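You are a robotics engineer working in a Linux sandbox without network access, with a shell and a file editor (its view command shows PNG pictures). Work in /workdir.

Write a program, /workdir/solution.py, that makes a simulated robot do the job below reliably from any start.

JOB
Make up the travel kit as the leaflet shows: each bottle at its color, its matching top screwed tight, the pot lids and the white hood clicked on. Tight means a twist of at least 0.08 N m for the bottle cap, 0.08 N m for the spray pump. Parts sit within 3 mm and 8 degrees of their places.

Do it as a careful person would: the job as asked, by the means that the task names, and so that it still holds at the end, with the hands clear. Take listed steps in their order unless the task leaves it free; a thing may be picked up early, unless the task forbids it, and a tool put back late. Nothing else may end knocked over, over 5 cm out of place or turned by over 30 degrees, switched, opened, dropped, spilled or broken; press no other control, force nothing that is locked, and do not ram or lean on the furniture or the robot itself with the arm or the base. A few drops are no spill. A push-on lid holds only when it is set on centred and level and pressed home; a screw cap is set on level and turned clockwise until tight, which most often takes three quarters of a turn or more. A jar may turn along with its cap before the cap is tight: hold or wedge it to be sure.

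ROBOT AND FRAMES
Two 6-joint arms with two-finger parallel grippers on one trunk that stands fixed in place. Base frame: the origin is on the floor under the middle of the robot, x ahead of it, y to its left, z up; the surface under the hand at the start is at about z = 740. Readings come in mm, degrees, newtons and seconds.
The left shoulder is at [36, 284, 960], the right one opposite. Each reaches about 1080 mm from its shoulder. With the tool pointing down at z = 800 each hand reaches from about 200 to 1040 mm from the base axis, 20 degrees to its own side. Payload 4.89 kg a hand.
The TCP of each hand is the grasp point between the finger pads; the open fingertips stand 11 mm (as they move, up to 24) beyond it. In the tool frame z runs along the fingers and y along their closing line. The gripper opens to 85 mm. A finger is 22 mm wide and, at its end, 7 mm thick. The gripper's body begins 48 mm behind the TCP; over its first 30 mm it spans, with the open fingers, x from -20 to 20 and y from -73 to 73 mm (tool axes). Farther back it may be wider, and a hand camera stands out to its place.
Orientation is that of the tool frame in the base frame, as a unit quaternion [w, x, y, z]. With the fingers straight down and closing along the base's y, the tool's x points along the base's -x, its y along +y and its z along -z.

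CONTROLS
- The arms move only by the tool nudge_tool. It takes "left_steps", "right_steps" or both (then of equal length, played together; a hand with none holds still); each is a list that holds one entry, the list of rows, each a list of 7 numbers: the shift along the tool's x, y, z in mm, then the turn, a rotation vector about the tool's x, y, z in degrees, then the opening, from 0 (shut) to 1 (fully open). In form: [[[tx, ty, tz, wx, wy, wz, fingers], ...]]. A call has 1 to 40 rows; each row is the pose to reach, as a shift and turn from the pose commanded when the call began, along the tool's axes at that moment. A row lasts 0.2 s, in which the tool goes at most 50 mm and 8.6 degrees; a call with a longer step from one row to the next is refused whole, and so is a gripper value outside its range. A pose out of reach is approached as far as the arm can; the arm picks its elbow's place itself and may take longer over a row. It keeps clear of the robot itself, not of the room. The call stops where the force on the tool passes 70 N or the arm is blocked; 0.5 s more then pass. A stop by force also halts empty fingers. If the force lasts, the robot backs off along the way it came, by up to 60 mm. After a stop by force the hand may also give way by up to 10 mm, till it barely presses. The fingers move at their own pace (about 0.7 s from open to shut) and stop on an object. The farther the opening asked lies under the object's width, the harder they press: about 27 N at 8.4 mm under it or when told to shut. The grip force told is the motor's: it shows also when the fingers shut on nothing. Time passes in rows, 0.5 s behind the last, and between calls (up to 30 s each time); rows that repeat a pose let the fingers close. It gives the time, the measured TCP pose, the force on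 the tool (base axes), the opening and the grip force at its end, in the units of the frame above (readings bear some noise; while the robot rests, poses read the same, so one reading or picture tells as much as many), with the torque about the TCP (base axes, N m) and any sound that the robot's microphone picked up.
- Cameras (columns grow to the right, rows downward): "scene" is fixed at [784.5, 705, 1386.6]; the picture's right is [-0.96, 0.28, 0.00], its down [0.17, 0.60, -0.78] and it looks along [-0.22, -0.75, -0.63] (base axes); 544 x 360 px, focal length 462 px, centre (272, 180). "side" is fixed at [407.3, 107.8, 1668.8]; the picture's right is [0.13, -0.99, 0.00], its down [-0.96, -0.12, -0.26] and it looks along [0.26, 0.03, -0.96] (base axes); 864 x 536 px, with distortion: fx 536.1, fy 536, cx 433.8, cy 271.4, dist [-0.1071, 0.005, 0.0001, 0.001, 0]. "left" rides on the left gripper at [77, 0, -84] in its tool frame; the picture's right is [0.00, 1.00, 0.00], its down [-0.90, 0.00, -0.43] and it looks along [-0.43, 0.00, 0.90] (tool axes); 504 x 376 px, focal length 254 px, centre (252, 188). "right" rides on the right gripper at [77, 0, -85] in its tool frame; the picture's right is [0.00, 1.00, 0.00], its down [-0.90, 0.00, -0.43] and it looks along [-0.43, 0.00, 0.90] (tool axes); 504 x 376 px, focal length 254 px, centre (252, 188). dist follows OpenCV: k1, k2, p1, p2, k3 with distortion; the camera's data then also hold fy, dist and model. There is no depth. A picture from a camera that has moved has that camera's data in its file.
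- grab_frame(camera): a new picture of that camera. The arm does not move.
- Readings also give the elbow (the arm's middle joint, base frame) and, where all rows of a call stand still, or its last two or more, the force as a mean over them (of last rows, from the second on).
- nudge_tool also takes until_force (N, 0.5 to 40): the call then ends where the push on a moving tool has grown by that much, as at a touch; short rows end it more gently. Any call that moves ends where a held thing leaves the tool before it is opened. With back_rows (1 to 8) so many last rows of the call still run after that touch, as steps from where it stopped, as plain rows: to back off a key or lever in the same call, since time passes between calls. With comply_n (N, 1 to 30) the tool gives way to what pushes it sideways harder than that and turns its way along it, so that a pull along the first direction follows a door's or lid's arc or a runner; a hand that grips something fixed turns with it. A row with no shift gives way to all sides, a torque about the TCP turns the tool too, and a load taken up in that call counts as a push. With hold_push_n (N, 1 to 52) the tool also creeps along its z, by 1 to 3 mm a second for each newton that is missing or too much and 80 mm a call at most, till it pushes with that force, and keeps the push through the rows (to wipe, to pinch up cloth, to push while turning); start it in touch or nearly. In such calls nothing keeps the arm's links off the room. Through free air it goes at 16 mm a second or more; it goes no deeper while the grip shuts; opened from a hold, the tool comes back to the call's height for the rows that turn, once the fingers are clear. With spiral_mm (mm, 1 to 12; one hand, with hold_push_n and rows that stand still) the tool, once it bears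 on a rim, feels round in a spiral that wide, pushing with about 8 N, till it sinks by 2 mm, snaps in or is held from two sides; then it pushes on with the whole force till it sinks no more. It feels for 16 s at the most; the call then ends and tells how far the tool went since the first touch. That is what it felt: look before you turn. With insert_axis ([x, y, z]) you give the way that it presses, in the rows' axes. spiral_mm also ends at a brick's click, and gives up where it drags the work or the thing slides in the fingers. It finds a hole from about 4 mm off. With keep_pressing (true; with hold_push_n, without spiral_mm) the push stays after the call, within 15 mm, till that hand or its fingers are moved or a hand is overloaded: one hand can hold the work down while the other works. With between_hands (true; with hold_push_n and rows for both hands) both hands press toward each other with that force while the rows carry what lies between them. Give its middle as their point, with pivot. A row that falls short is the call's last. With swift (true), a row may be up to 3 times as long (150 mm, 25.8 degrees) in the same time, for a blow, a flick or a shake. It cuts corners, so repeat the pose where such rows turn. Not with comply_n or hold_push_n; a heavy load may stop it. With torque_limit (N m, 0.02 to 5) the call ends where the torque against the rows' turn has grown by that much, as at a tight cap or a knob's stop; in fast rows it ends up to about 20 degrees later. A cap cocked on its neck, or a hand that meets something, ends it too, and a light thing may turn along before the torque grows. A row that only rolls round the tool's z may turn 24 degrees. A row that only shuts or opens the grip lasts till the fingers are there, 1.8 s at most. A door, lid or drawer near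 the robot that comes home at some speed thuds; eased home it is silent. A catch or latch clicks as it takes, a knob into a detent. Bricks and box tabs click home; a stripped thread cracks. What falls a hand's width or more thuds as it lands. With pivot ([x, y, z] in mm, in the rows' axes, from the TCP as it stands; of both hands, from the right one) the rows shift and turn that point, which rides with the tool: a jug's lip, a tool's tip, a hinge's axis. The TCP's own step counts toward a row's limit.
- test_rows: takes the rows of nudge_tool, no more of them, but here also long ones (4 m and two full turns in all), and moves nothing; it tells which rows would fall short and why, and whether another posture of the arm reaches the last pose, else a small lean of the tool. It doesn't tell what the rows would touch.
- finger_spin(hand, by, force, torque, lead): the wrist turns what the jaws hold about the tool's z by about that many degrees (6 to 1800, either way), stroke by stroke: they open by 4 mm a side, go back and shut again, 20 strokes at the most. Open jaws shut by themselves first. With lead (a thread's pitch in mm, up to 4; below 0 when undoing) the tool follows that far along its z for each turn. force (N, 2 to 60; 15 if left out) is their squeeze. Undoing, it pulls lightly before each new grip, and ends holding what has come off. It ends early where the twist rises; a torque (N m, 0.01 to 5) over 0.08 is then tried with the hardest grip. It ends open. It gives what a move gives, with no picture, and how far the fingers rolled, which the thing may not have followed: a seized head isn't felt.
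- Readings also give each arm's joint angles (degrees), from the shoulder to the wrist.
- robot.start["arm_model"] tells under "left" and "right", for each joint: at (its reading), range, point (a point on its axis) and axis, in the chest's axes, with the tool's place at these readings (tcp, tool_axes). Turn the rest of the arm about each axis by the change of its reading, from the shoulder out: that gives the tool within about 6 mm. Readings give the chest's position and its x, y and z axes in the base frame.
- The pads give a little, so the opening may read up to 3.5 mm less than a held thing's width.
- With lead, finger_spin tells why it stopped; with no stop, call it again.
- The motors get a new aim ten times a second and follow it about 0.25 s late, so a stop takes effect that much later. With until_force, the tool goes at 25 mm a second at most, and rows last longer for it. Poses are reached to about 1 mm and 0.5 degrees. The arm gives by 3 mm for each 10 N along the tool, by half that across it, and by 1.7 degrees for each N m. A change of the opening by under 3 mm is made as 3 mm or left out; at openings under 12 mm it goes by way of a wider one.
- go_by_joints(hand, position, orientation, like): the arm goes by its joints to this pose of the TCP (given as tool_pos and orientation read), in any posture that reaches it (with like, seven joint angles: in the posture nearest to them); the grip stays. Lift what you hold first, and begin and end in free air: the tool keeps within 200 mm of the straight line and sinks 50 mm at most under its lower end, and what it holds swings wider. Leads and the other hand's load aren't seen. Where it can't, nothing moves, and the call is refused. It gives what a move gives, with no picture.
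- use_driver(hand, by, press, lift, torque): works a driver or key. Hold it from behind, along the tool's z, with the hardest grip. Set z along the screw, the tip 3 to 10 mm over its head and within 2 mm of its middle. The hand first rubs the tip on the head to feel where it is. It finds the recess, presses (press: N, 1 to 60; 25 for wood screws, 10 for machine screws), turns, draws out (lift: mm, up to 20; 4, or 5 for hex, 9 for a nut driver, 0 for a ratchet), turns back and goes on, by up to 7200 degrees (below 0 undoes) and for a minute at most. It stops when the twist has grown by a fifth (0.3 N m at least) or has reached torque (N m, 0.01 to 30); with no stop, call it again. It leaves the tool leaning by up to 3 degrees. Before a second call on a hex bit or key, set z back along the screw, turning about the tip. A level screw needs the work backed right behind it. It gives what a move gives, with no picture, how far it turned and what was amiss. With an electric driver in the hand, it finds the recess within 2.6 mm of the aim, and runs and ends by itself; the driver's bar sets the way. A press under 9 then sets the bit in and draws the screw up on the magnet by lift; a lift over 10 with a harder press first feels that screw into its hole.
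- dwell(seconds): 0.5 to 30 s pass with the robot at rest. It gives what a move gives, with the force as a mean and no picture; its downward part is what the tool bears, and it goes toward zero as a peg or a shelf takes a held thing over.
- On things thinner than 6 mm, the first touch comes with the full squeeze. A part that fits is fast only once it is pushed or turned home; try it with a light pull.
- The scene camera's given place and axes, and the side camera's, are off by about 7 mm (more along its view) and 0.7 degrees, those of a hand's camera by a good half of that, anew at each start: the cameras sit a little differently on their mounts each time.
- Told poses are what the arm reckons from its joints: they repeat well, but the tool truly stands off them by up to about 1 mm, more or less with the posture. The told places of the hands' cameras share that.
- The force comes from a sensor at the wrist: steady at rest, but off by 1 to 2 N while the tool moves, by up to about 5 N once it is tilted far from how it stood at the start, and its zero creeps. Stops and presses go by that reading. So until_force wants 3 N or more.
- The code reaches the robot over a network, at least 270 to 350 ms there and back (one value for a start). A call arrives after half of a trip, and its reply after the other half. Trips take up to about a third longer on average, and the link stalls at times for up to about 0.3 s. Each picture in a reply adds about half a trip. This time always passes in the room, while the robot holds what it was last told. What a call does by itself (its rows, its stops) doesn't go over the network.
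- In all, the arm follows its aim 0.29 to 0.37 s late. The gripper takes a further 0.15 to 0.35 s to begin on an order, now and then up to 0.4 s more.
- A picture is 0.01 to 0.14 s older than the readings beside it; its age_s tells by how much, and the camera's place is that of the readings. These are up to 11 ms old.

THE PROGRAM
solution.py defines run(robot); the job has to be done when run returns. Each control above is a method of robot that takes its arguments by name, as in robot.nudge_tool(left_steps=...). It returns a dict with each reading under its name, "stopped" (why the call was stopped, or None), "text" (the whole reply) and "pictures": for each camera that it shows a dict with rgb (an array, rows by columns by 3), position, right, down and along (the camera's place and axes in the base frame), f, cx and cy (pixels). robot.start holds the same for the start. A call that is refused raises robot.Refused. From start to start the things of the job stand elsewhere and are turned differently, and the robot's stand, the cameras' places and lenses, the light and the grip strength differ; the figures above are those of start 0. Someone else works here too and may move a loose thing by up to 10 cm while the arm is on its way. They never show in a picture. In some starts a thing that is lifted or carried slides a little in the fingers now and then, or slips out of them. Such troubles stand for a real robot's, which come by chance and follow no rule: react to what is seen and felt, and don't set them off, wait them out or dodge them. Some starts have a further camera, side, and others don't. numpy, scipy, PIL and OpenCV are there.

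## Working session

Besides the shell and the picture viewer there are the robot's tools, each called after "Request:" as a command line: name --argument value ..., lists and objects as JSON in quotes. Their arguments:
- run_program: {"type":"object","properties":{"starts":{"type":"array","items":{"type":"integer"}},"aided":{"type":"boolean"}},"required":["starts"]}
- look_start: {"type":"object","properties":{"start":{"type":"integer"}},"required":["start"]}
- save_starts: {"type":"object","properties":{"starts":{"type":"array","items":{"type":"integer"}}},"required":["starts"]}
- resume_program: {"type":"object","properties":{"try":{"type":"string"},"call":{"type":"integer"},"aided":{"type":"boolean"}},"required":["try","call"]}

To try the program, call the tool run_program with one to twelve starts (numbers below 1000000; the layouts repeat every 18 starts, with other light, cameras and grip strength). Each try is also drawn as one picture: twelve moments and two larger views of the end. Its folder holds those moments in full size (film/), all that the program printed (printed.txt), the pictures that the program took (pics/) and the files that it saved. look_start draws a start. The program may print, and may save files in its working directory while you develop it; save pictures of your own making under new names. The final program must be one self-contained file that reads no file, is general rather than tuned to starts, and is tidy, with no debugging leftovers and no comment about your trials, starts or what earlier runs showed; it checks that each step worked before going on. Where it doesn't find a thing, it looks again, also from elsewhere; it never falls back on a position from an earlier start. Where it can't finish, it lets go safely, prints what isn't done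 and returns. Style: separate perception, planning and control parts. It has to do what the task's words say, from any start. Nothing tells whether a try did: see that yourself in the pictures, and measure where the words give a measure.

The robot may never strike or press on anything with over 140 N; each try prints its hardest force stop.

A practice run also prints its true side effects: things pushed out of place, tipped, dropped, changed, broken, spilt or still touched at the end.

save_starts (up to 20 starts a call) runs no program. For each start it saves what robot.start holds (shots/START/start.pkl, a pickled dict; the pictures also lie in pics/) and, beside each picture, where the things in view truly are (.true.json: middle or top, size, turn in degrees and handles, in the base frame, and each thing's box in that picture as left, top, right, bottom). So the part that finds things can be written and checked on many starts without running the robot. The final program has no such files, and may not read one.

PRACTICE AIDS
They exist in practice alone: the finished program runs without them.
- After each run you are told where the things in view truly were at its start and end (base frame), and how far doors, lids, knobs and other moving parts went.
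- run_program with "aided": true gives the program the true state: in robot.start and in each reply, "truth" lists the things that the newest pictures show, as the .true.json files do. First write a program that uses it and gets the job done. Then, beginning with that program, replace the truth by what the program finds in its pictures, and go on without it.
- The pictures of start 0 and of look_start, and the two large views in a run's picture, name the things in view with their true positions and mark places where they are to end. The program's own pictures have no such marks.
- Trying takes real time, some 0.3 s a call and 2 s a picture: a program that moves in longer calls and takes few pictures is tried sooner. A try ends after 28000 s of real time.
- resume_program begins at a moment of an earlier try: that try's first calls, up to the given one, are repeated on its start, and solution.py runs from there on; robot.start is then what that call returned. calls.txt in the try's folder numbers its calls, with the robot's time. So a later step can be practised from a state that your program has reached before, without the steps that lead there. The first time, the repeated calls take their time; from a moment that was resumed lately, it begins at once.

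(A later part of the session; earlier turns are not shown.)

View /workdir/tmp/a.png

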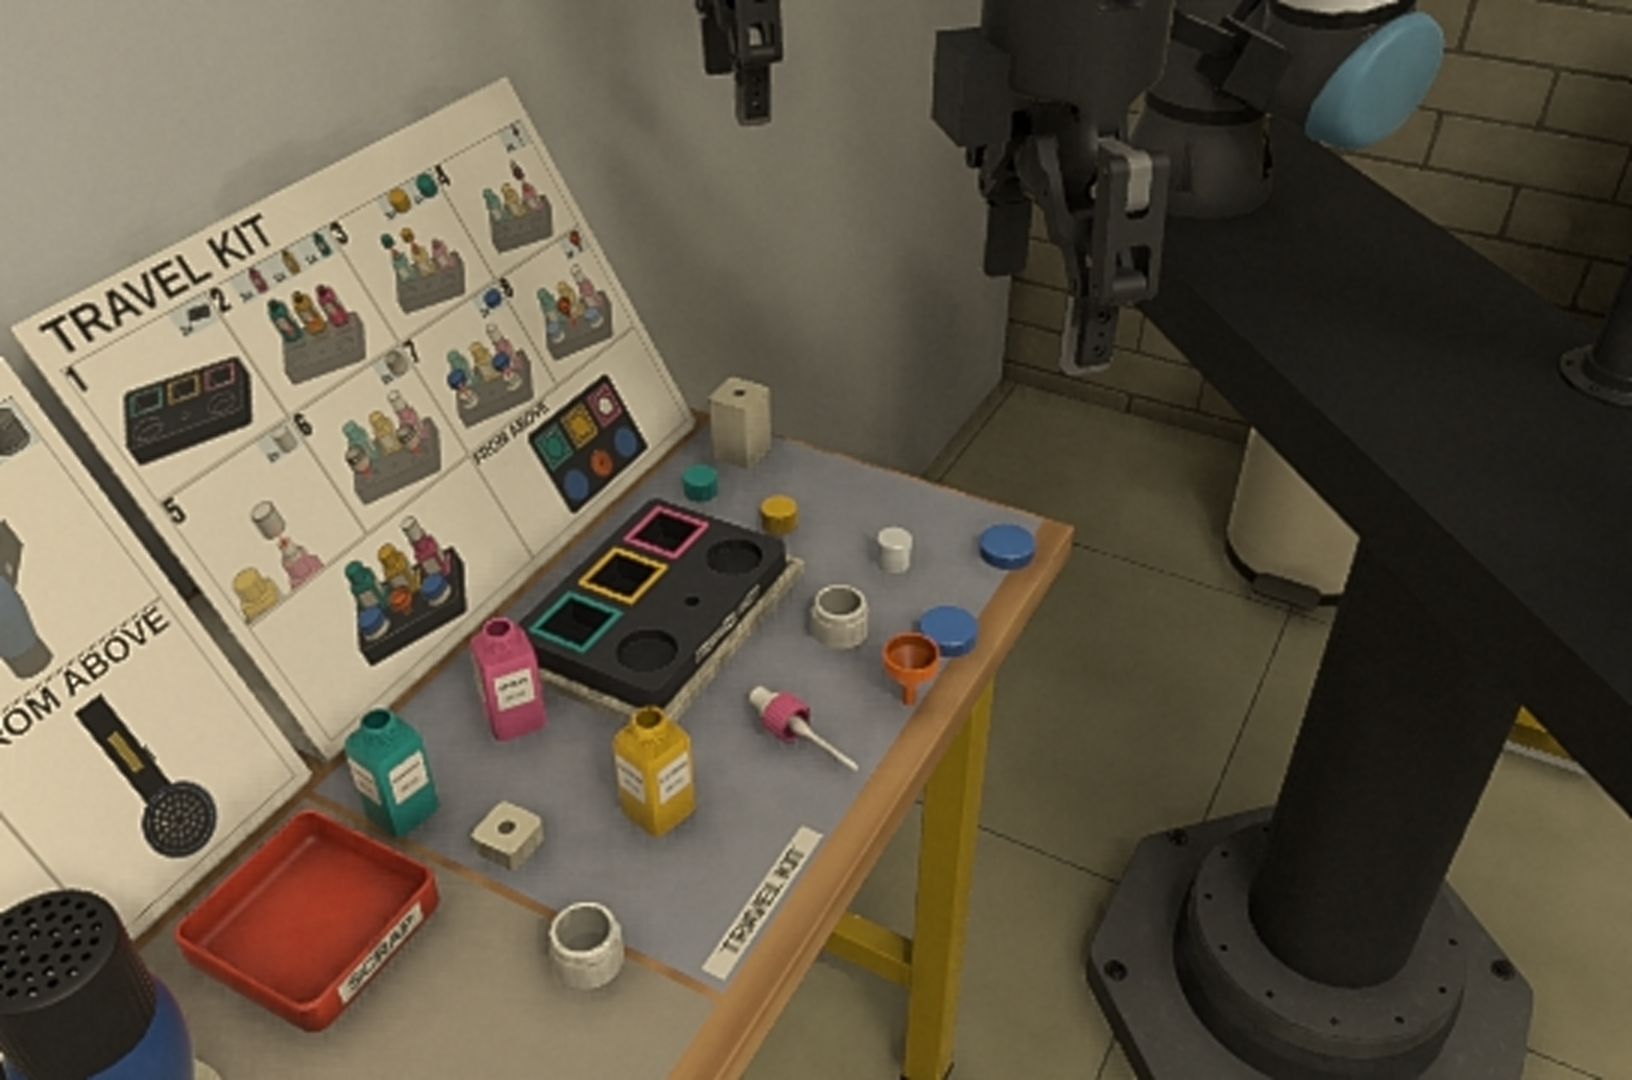

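View /workdir/tmp/scene0.png

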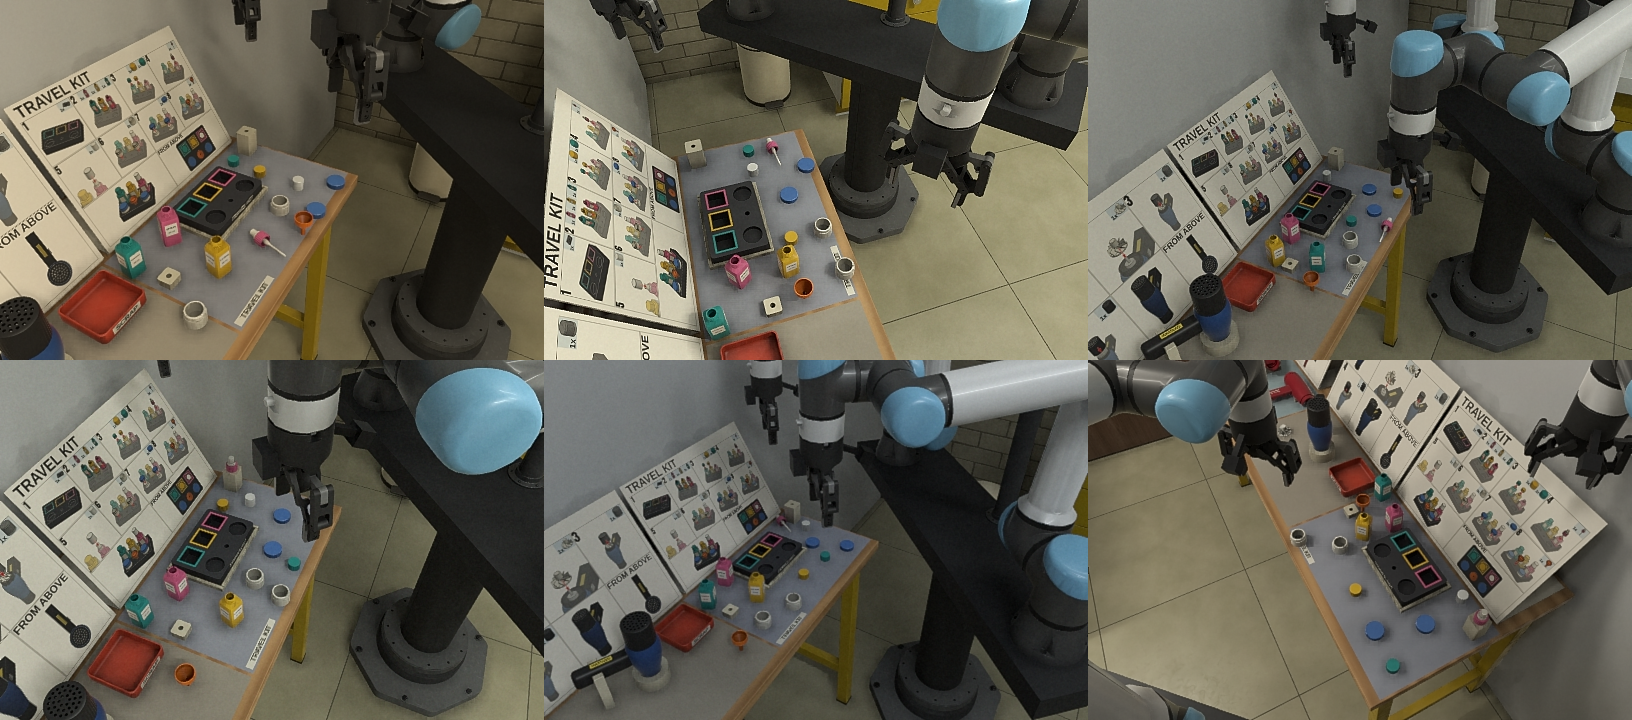

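View /workdir/tmp/scene1.png

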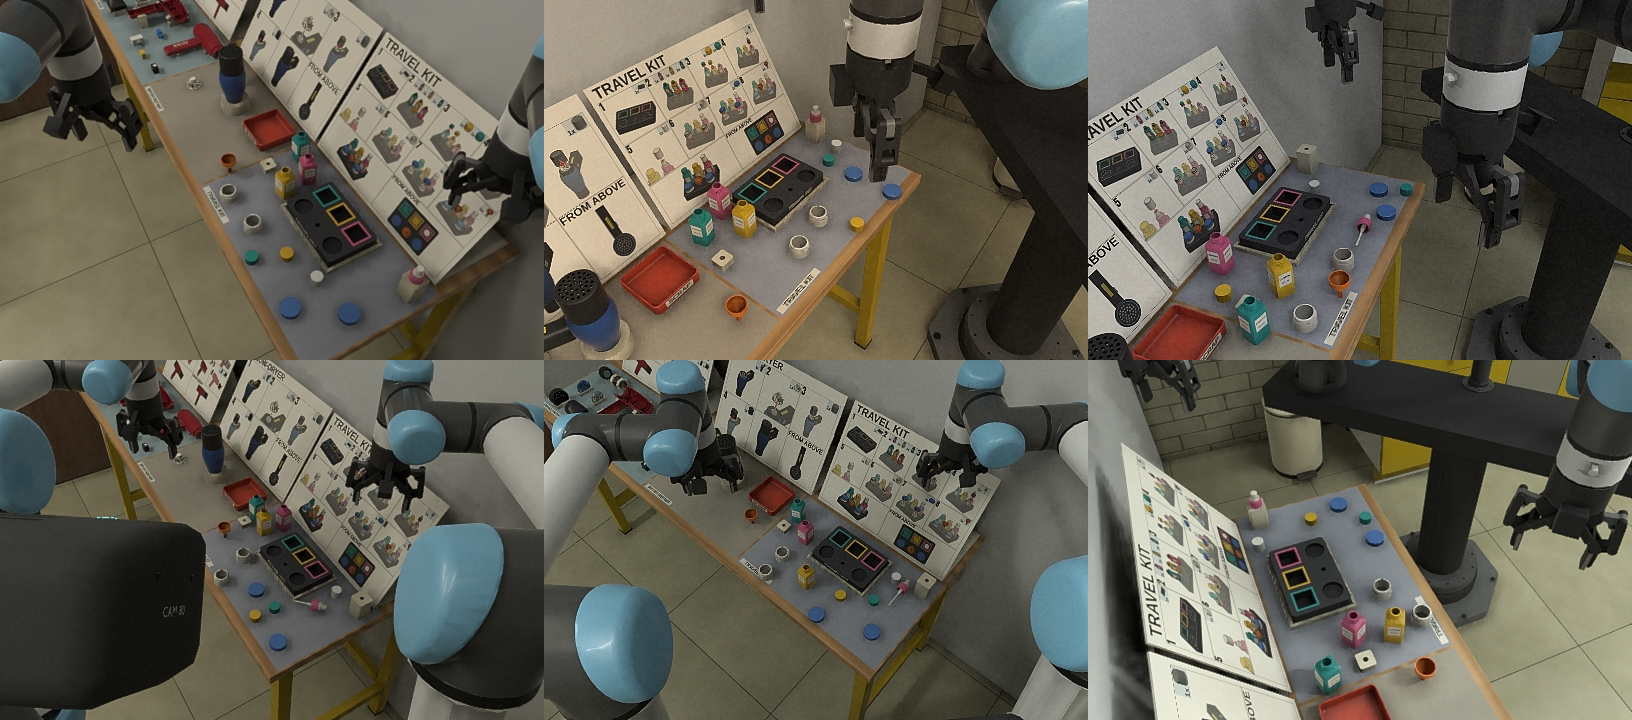

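View /workdir/tmp/scene2.png

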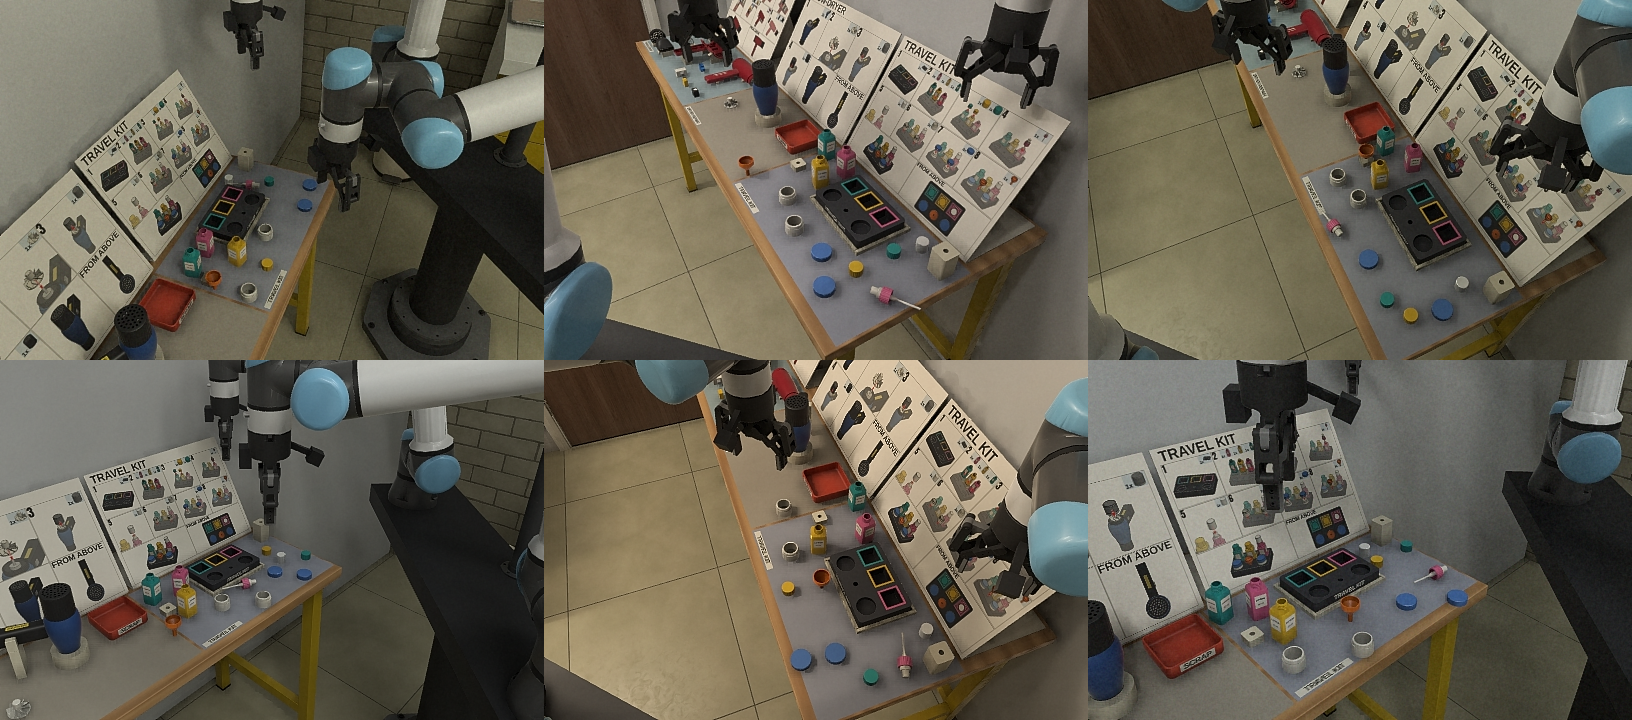

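Request:
look_start --start 3

```text
time: 0.0
left_tool_pos: [585.7, 146.1, 1089.5]
left_orientation: [0.0, 0.001, 1.0, 0.0]
left_wrist_force: [0.0, 0.0, 0.0]
left_torque: [0.0, 0.0, 0.0]
left_finger_gap: 85.0
left_gripper_force: 0.0
left_joint angles: [14.4, 11.9, 0.0, 84.6, 96.5, 90.0, 14.4]
left_elbow: [142.8, 391.0, 1375.9]
right_tool_pos: [654.2, -358.3, 1059.0]
right_orientation: [0.0, -0.001, 1.0, 0.0]
right_wrist_force: [0.0, 0.0, 0.0]
right_torque: [0.0, 0.0, 0.0]
right_finger_gap: 85.0
right_gripper_force: 0.0
right_joint angles: [-7.1, 13.2, 0.0, 87.5, 100.7, 90.0, -7.1]
right_elbow: [156.9, -424.8, 1374.1]
chest position: [0.1, 0.0, 960.0]
chest axes: [[1.0, 0.0, 0.0], [0.0, 1.0, 0.0], [0.0, 0.0, 1.0]]
pictures: runs/002_start3/pics/000_scene.png, runs/002_start3/pics/000_right.png, runs/002_start3/pics/000_left.png, runs/002_start3/pics/000_side.png
```

View /workdir/runs/002_start3/pics/000_side.png

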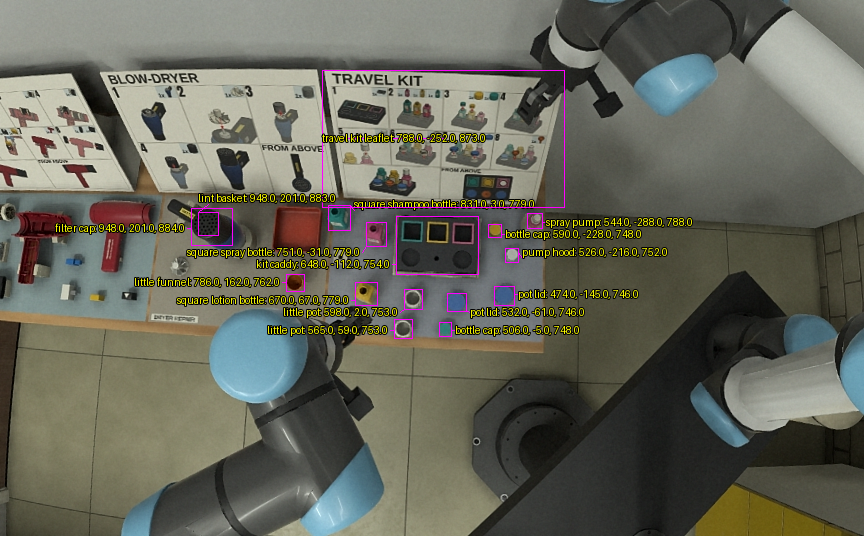

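```bash
cd /workdir; cat > solution.py <<'E'
import numpy as np, pickle
from scipy.spatial.transform import Rotation as Ro, Slerp

def qR(q): return Ro.from_quat([q[1],q[2],q[3],q[0]]).as_matrix()
def down(yaw, pitch=0):
    # tool x points to yaw (camera side)
    c,s=np.cos(np.radians(yaw)),np.sin(np.radians(yaw))
    x=np.array([c,s,0]); z=np.array([0,0,-1.]); y=np.cross(z,x)
    return np.c_[x,y,z]@Ro.from_euler('y',pitch,degrees=True).as_matrix()
class Arm:
    def __init__(s,robot,h):
        s.r=robot; s.h=h; st=robot.start
        s.p=np.array(st[h+'_tool_pos']); s.R=qR(st[h+'_orientation']); s.g=1.0
    def move(s,p,R=None,g=None,**kw):
        R=s.R if R is None else R; p=np.array(p,float); g=s.g if g is None else g
        d=s.R.T@(p-s.p); w=Ro.from_matrix(s.R.T@R).as_rotvec(degrees=True)
        n=int(max(1,np.ceil(np.linalg.norm(d)/35),np.ceil(np.linalg.norm(w)/8)))
        rows=[list(d*(i+1)/n)+list(w*(i+1)/n)+[g] for i in range(n)]
        rows=[[float(v) for v in r] for r in rows]
        o=s.r.nudge_tool(**{s.h+'_steps':[rows]},**kw)
        s.p=p; s.R=R; s.g=g
        print(s.h,'want',p.round(1),'got',o[s.h+'_tool_pos'],o[s.h+'_joint angles'],o['stopped'],list(o.get('pictures',{})), o['time'])
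        return o
def run(robot):
    T=robot.start['truth']
    print(T)
    L=Arm(robot,'left'); Rr=Arm(robot,'right')
    cad=np.array([684,-6,740.])
    u=np.array([1,1,0])/2**.5; v=np.array([1,-1,0])/2**.5; z=np.array([0,0,1.])
    o=Rr.move([450,-400,1100])
    print(o['text'])
    pics=[]
    def shot():
        o=robot.grab_frame(camera='left'); pics.append(o)
        return o
    for du,dv,dz,pit in [(0,-60,260,-30),(100,-10,230,-30),(0,-10,230,-30),(-100,-10,230,-30),(100,-20,150,-25),(-100,-20,150,-25),(0,0,140,0),(0,-10,75,0),(0,-20,140,25),(0,-100,140,25),(120,-100,140,25),(-120,-100,140,25),(-120,0,140,20),(150,0,160,20)]:
        L.move(cad+u*du+v*dv+z*dz,down(135,pit)); o=shot()
    print(o['text'])
    pickle.dump(pics,open('pics.pkl','wb'))
E
```

```text
(no output)
```

Request:
run_program --starts '[0]' --aided true

```text
start 0: the program ran to its end; ended at 35 s after 29 calls; force stops 0; side effects: none; picture: runs/003_start0/film.png
truly, at the start (base frame, mm): square shampoo bottle middle [862.0, 121.0, 779.0], turned 35.0 degrees; square lotion bottle middle [717.0, 163.0, 779.0], turned -59.0 degrees; square spray bottle middle [789.0, 64.0, 779.0], turned -79.0 degrees; little pot middle [773.0, 253.0, 753.0], turned -65.0 degrees; little pot middle [567.0, 43.0, 753.0], turned -25.0 degrees; little funnel middle [544.0, 120.0, 762.0], turned -131.0 degrees; bottle cap middle [622.0, -139.0, 748.0], turned -104.0 degrees; bottle cap middle [575.0, -83.0, 748.0], turned -58.0 degrees; spray pump middle [619.0, 137.0, 753.0], turned -151.0 degrees; pump hood middle [508.0, -16.0, 752.0], turned -100.0 degrees; pot lid middle [499.0, 70.0, 746.0], turned 73.0 degrees; pot lid middle [425.0, -3.0, 746.0], turned 73.0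 degrees; travel kit leaflet middle [823.0, -145.0, 873.0], turned -135.0 degrees; kit caddy middle [684.0, -6.0, 754.0], turned -135.0 degrees
truly, at the end (base frame, mm): square shampoo bottle middle [862.0, 121.0, 779.0], turned 35.0 degrees; square lotion bottle middle [717.0, 163.0, 779.0], turned -59.0 degrees; square spray bottle middle [789.0, 64.0, 779.0], turned -79.0 degrees; little pot middle [773.0, 253.0, 753.0], turned -65.0 degrees; little pot middle [567.0, 43.0, 753.0], turned -25.0 degrees; little funnel middle [544.0, 120.0, 762.0], turned -131.0 degrees; bottle cap middle [622.0, -139.0, 748.0], turned -104.0 degrees; bottle cap middle [575.0, -83.0, 748.0], turned -58.0 degrees; spray pump middle [619.0, 137.0, 753.0], turned -151.0 degrees; pump hood middle [508.0, -16.0, 752.0], turned -100.0 degrees; pot lid middle [499.0, 70.0, 746.0], turned 73.0 degrees; pot lid middle [425.0, -3.0, 746.0], turned 73.0 degrees; kit caddy middle [684.0, -6.0, 754.0], turned -135.0 degrees; scrap tray middle [912.0, 194.0, 753.0], turned -135.0 degrees; travel kit leaflet middle [823.0, -145.0, 873.0], turned -135.0 degrees; filter cap middle [983.0, 307.0, 884.0], turned -70.0 degrees
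, 'tilt': 0, 'foot_top_z': [740.0, 768.0]}]
right want [ 450. -400. 1100.] got [450.0, -400.2, 1100.2] [-17.3, -17.1, 0.0, 110.6, 93.6, 89.8, -17.3] None [] 2.6
time: 2.6
left_tool_pos: [523.0, 201.2, 1072.8]
left_orientation: [0.0, 0.0, 1.0, 0.0]
left_wrist_force: [0.4, 0.0, -0.3]
left_torque: [0.0, 0.05, 0.01]
left_finger_gap: 85.0
left_gripper_force: 0.0
left_joint angles: [10.1, 1.1, 0.0, 99.2, 100.4, 90.0, 10.1]
left_elbow: [66.9, 412.2, 1385.2]
right_tool_pos: [450.0, -400.2, 1100.2]
right_orientation: [0.001, 0.0, 1.0, 0.002]
right_wrist_force: [0.0, 0.2, -0.4]
right_torque: [-0.03, 0.0, 0.01]
right_finger_gap: 85.0
right_gripper_force: 0.0
right_joint angles: [-17.3, -17.1, 0.0, 110.6, 93.6, 89.8, -17.3]
right_elbow: [-57.0, -376.1, 1366.0]
right joints allow a turn about the tool's z of: [190.0, -150.0]
chest position: [-0.1, 0.1, 959.8]
chest axes: [[1.0, -0.0001, 0.0], [0.0001, 1.0, 0.0], [0.0, 0.0, 1.0]]
left want [ 641.6   36.4 1000. ] got [641.6, 36.3, 999.8] [17.6, 18.7, 0.0, 101.7, 147.5, 76.7, -24.0] None [] 4.9
left want [747.6  71.8 970. ] got [747.7, 71.7, 970.4] [11.7, 29.8, 0.0, 89.5, 145.2, 73.9, -29.4] None [] 7.1
left want [676.9   1.1 970. ] got [676.7, 0.8, 969.6] [19.8, 26.7, 0.0, 95.3, 149.7, 77.7, -21.9] None [] 9.2
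left want [606.2 -69.6 970. ] got [606.4, -69.1, 970.0] [28.6, 25.2, 0.0, 97.9, 152.3, 82.0, -14.0] None [] 11.2
left want [740.6  78.9 890. ] got [740.6, 79.3, 890.5] [12.1, 35.1, 0.0, 91.8, 148.3, 76.4, -30.5] None [] 13.9
left want [599.1 -62.6 890. ] got [599.1, -62.3, 889.5] [28.8, 31.0, 0.0, 100.0, 155.4, 83.1, -14.8] None [] 16.5
left want [684.  -6. 880.] got [684.1, -5.2, 880.5] [23.9, 41.8, 0.0, 71.4, 113.0, 89.6, -21.2] None [] 18.8
left want [676.9   1.1 815. ] got [676.9, 1.3, 815.2] [23.7, 44.8, 0.0, 76.7, 121.4, 89.7, -21.4] None [] 20.5
left want [669.9   8.1 880. ] got [670.1, 8.3, 880.2] [26.1, 54.6, 0.0, 45.1, 76.2, 97.9, -17.4] None [] 22.7
left want [613.3  64.7 880. ] got [613.5, 64.7, 879.6] [24.2, 42.2, 0.0, 68.1, 87.0, 98.6, -19.2] None [] 24.6
left want [698.1 149.6 880. ] got [698.7, 149.7, 880.1] [15.9, 46.8, 0.0, 60.1, 84.8, 101.8, -26.9] None [] 26.8
left want [528.4 -20.1 880. ] got [528.7, -19.6, 880.2] [33.1, 40.5, 0.0, 70.8, 86.9, 95.2, -10.9] None [] 29.5
left want [599.1 -90.9 880. ] got [599.2, -91.5, 879.8] [34.3, 52.5, 0.0, 49.0, 81.7, 93.6, -10.3] None [] 31.6
left want [790.1 100.1 900. ] got [790.3, 99.9, 899.9] [16.8, 62.7, 0.0, 26.8, 71.7, 99.1, -27.0] None [] 34.6
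taken
```

```bash
cd /workdir; ls -R runs/003_start0 | head -70; cat runs/003_start0/calls.txt | head -8; python3 - <<'E'
import cv2, numpy as np, glob
fs=sorted(glob.glob('runs/003_start0/pics/*left.png'))[1:]
print(fs)
ims=[cv2.resize(cv2.imread(f),None,fx=1.6,fy=1.6,interpolation=cv2.INTER_CUBIC) for f in fs]
while len(ims)%4: ims.append(ims[0]*0)
for g in range(len(ims)//4):
    a=ims[g*4:g*4+4]
    cv2.imwrite(f'tmp/m{g}.png', np.vstack([np.hstack(a[:2]),np.hstack(a[2:])]))
E
```

```text
runs/003_start0:
calls.txt
film
film.png
pics
pics.pkl
printed.txt
solution.py

runs/003_start0/film:
00_0s.png
01_5s.png
02_5s.png
03_11s.png
04_17s.png
05_17s.png
06_23s.png
07_23s.png
08_30s.png
09_35s.png
10_35s.png
11_35s.png

runs/003_start0/pics:
000_left.json
000_left.png
000_right.json
000_right.png
000_scene.json
000_scene.png
000_side.json
000_side.png
003_left.json
003_left.png
006_left.json
006_left.png
008_left.json
008_left.png
011_left.json
011_left.png
013_left.json
013_left.png
016_left.json
016_left.png
018_left.json
018_left.png
020_left.json
020_left.png
023_left.json
023_left.png
025_left.json
025_left.png
027_left.json
027_left.png
030_left.json
030_left.png
032_left.json
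032_left.png
035_left.json
035_left.png
1 2.6 s nudge_tool
2 4.9 s nudge_tool
3 5.3 s grab_frame
4 7.1 s nudge_tool
5 7.5 s grab_frame
6 9.2 s nudge_tool
7 9.4 s grab_frame
8 11.2 s nudge_tool
['runs/003_start0/pics/003_left.png', 'runs/003_start0/pics/006_left.png', 'runs/003_start0/pics/008_left.png', 'runs/003_start0/pics/011_left.png', 'runs/003_start0/pics/013_left.png', 'runs/003_start0/pics/016_left.png', 'runs/003_start0/pics/018_left.png', 'runs/003_start0/pics/020_left.png', 'runs/003_start0/pics/023_left.png', 'runs/003_start0/pics/025_left.png', 'runs/003_start0/pics/027_left.png', 'runs/003_start0/pics/030_left.png', 'runs/003_start0/pics/032_left.png', 'runs/003_start0/pics/035_left.png']
```

View /workdir/runs/003_start0/film.png

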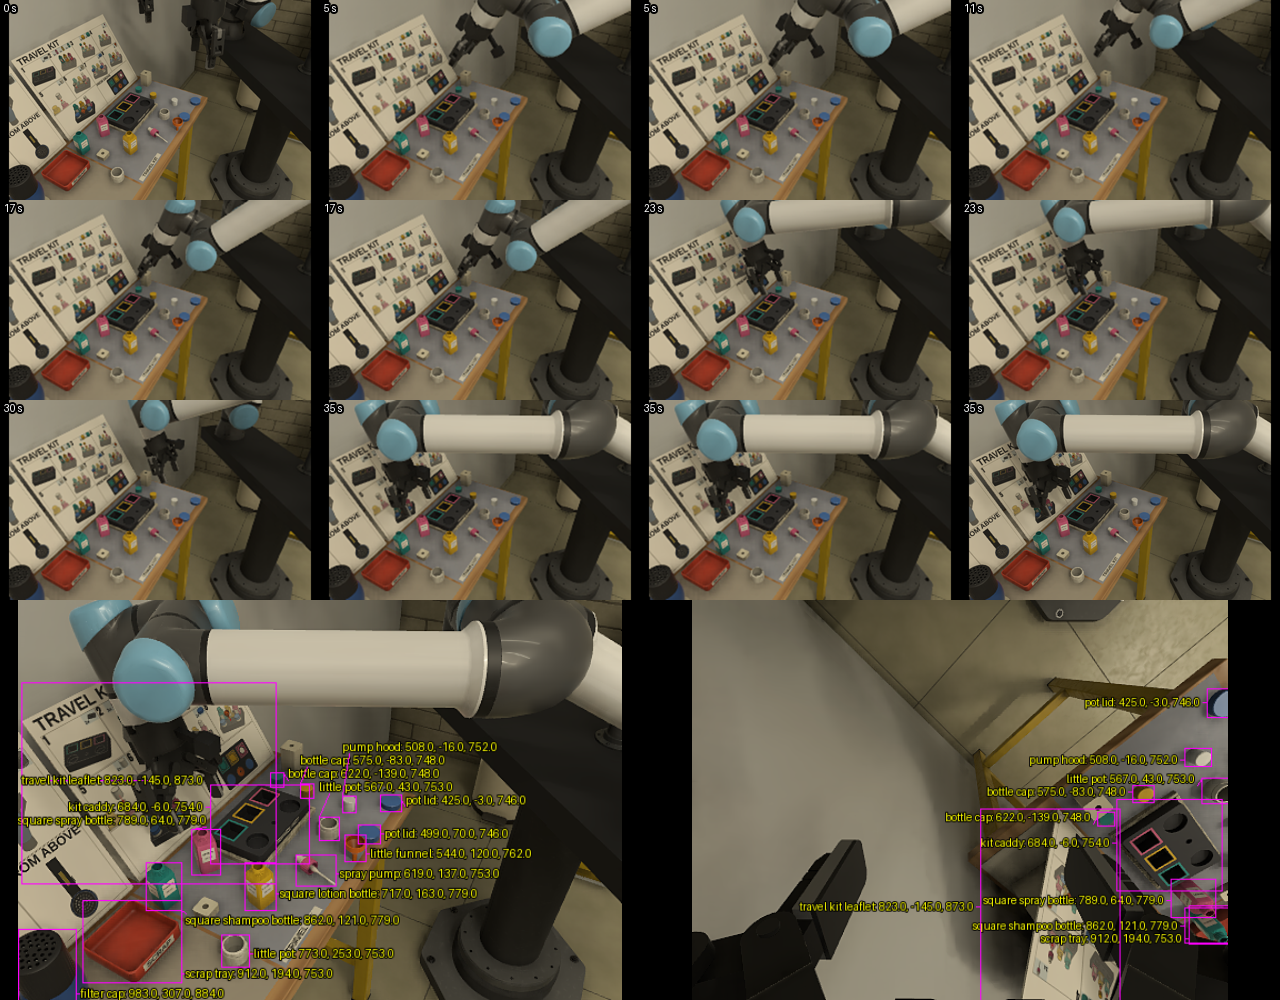

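View /workdir/tmp/m0.png

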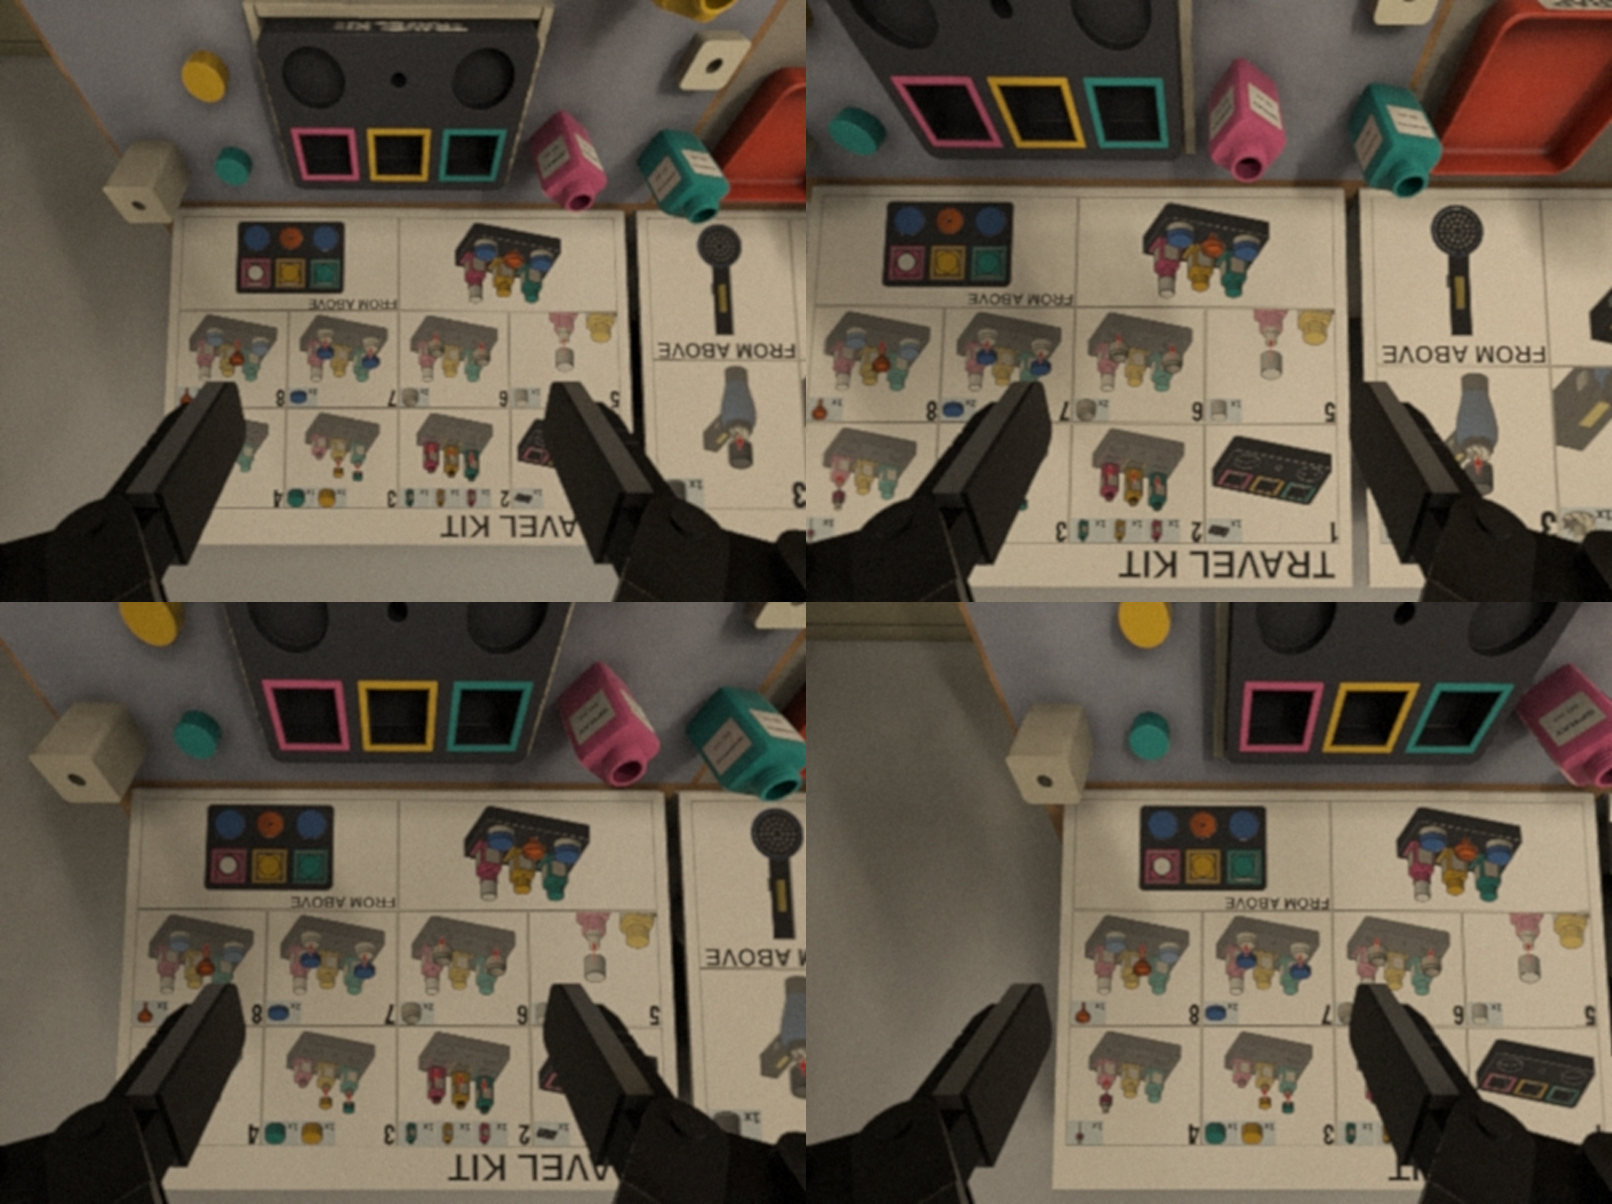

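View /workdir/tmp/m1.png

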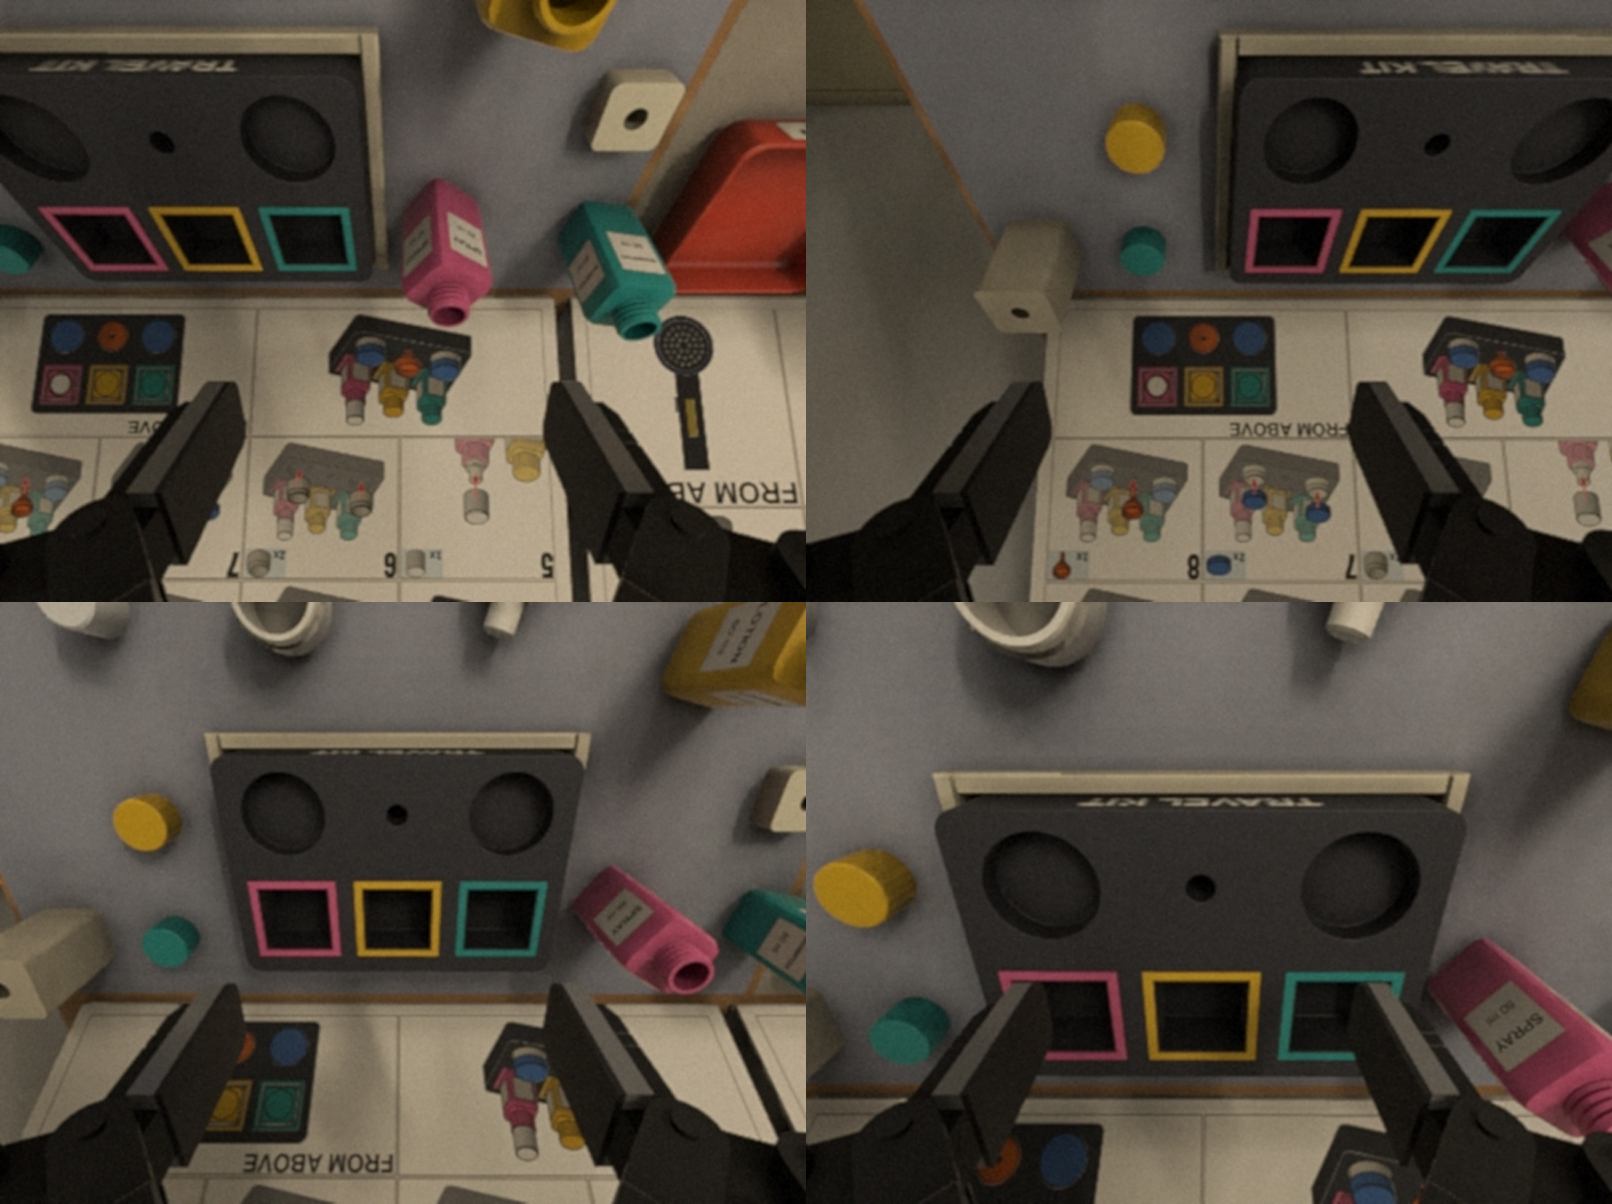

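View /workdir/tmp/m2.png

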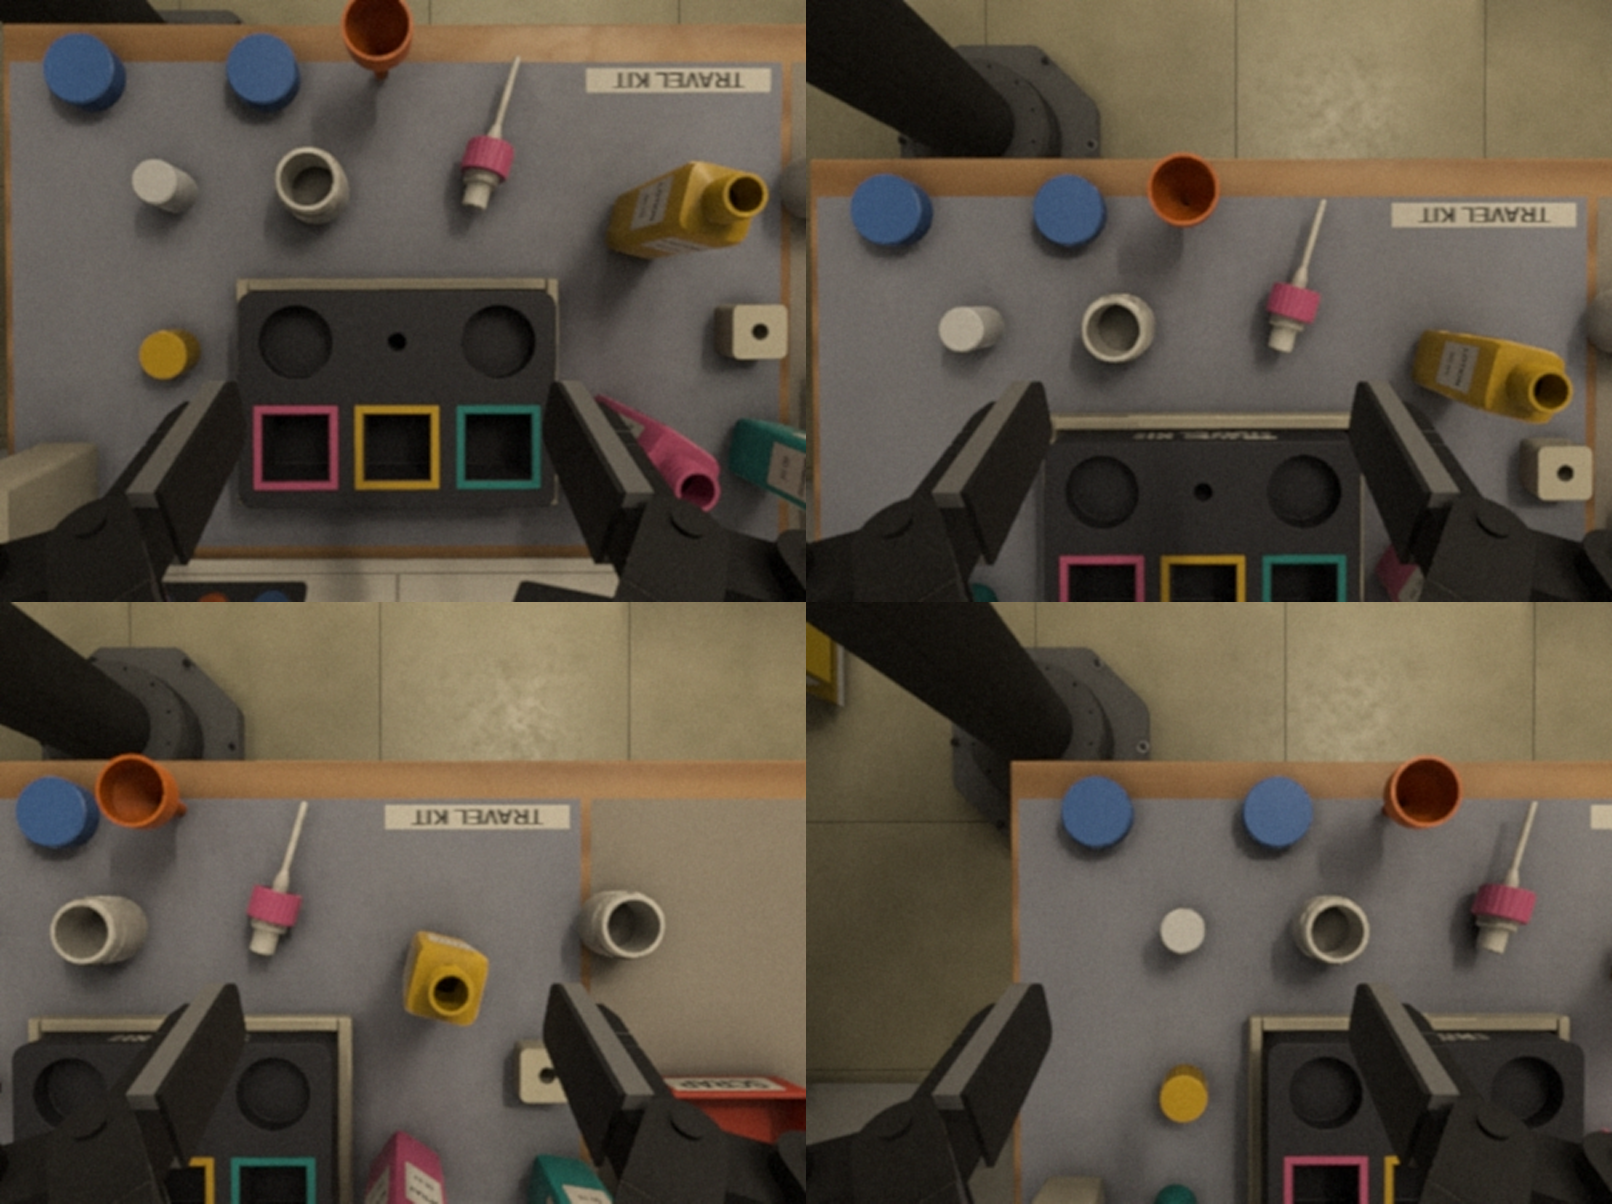

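```bash
cd /workdir; mkdir -p dev; cat > dev/base.py <<'E'
import numpy as np, pickle
from scipy.spatial.transform import Rotation as Ro

def qR(q): return Ro.from_quat([q[1],q[2],q[3],q[0]]).as_matrix()
def down(yaw, pitch=0):
    c,s=np.cos(np.radians(yaw)),np.sin(np.radians(yaw))
    x=np.array([c,s,0]); z=np.array([0,0,-1.]); y=np.cross(z,x)
    return np.c_[x,y,z]@Ro.from_euler('y',pitch,degrees=True).as_matrix()
PICS=[]
class Arm:
    def __init__(s,robot,h):
        s.r=robot; s.h=h; st=robot.start
        s.p=np.array(st[h+'_tool_pos']); s.R=qR(st[h+'_orientation']); s.g=min(1.0,st[h+'_finger_gap']/85)
    def rep(s,o,tag=''):
        h=s.h
        print(tag,h[0],'want',s.p.round(1),'got',o[h+'_tool_pos'],'F',o[h+'_wrist_force'],'T',o[h+'_torque'],'gap',o[h+'_finger_gap'],o[h+'_gripper_force'],'stop',o['stopped'],'t',o['time'], [l for l in o['text'].split('\n') if not l.startswith(('left','right','chest','time'))])
    def move(s,p,R=None,g=None,step=35,hold=0,tag='',**kw):
        R=s.R if R is None else R; p=np.array(p,float); g=s.g if g is None else g
        d=s.R.T@(p-s.p); w=Ro.from_matrix(s.R.T@R).as_rotvec(degrees=True)
        n=int(max(1,np.ceil(np.linalg.norm(d)/step),np.ceil(np.linalg.norm(w)/8)))
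        rows=[list(d*(i+1)/n)+list(w*(i+1)/n)+[g] for i in range(n)]
        rows+= [rows[-1]]*hold
        rows=[[float(v) for v in r] for r in rows]
        o=s.r.nudge_tool(**{s.h+'_steps':[rows]},**kw)
        s.p=p; s.R=R; s.g=g
        s.rep(o,tag)
        if o['stopped'] or kw: s.p=np.array(o[s.h+'_tool_pos'])
        return o
    def grip(s,g,tag='grip'): return s.move(s.p,g=g,tag=tag)
    def shot(s,cam=None):
        o=s.r.grab_frame(camera=cam or s.h); PICS.append(o); pickle.dump(PICS,open('pics.pkl','wb')); return o
u=np.array([1,1,0])/2**.5; v=np.array([1,-1,0])/2**.5; z=np.array([0,0,1.])
E
cat > dev/e2.py <<'E'
def run(robot):
    L=Arm(robot,'left'); R=Arm(robot,'right')
    R.move([450,-400,1150])
    L.move([450,100,1000],down(180))
    R.move([420,-150,1150],down(-90,-64.5))
    R.move([450,-130,1040],down(-90,-64.5))
    R.shot()
    L.move([450,100,1000],down(90)); R.shot()
    L.grip(0.4); R.shot()
    L.grip(0.0); R.shot(); L.shot()
    L.move([450,100,1000],down(180),g=0.4); R.shot(); L.shot()
    R.move([450,-400,1150],down(180))
    cad=np.array([684,-6,740.])
    # profiles
    for du,dv,dz,yaw,pit in [(0,-150,90,135,-35),(130,-90,110,135,-35),(-120,-150,70,135,-35),(230,-110,70,135,-35),(-140,10,90,135,-25)]:
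        L.move(cad+u*du+v*dv+z*160,down(yaw,pit),g=1)
        L.move(cad+u*du+v*dv+z*dz,down(yaw,pit)); L.shot()
        L.move(cad+u*du+v*dv+z*160,down(yaw,pit))
E
cat dev/base.py dev/e2.py > solution.py
```

```text
(no output)
```

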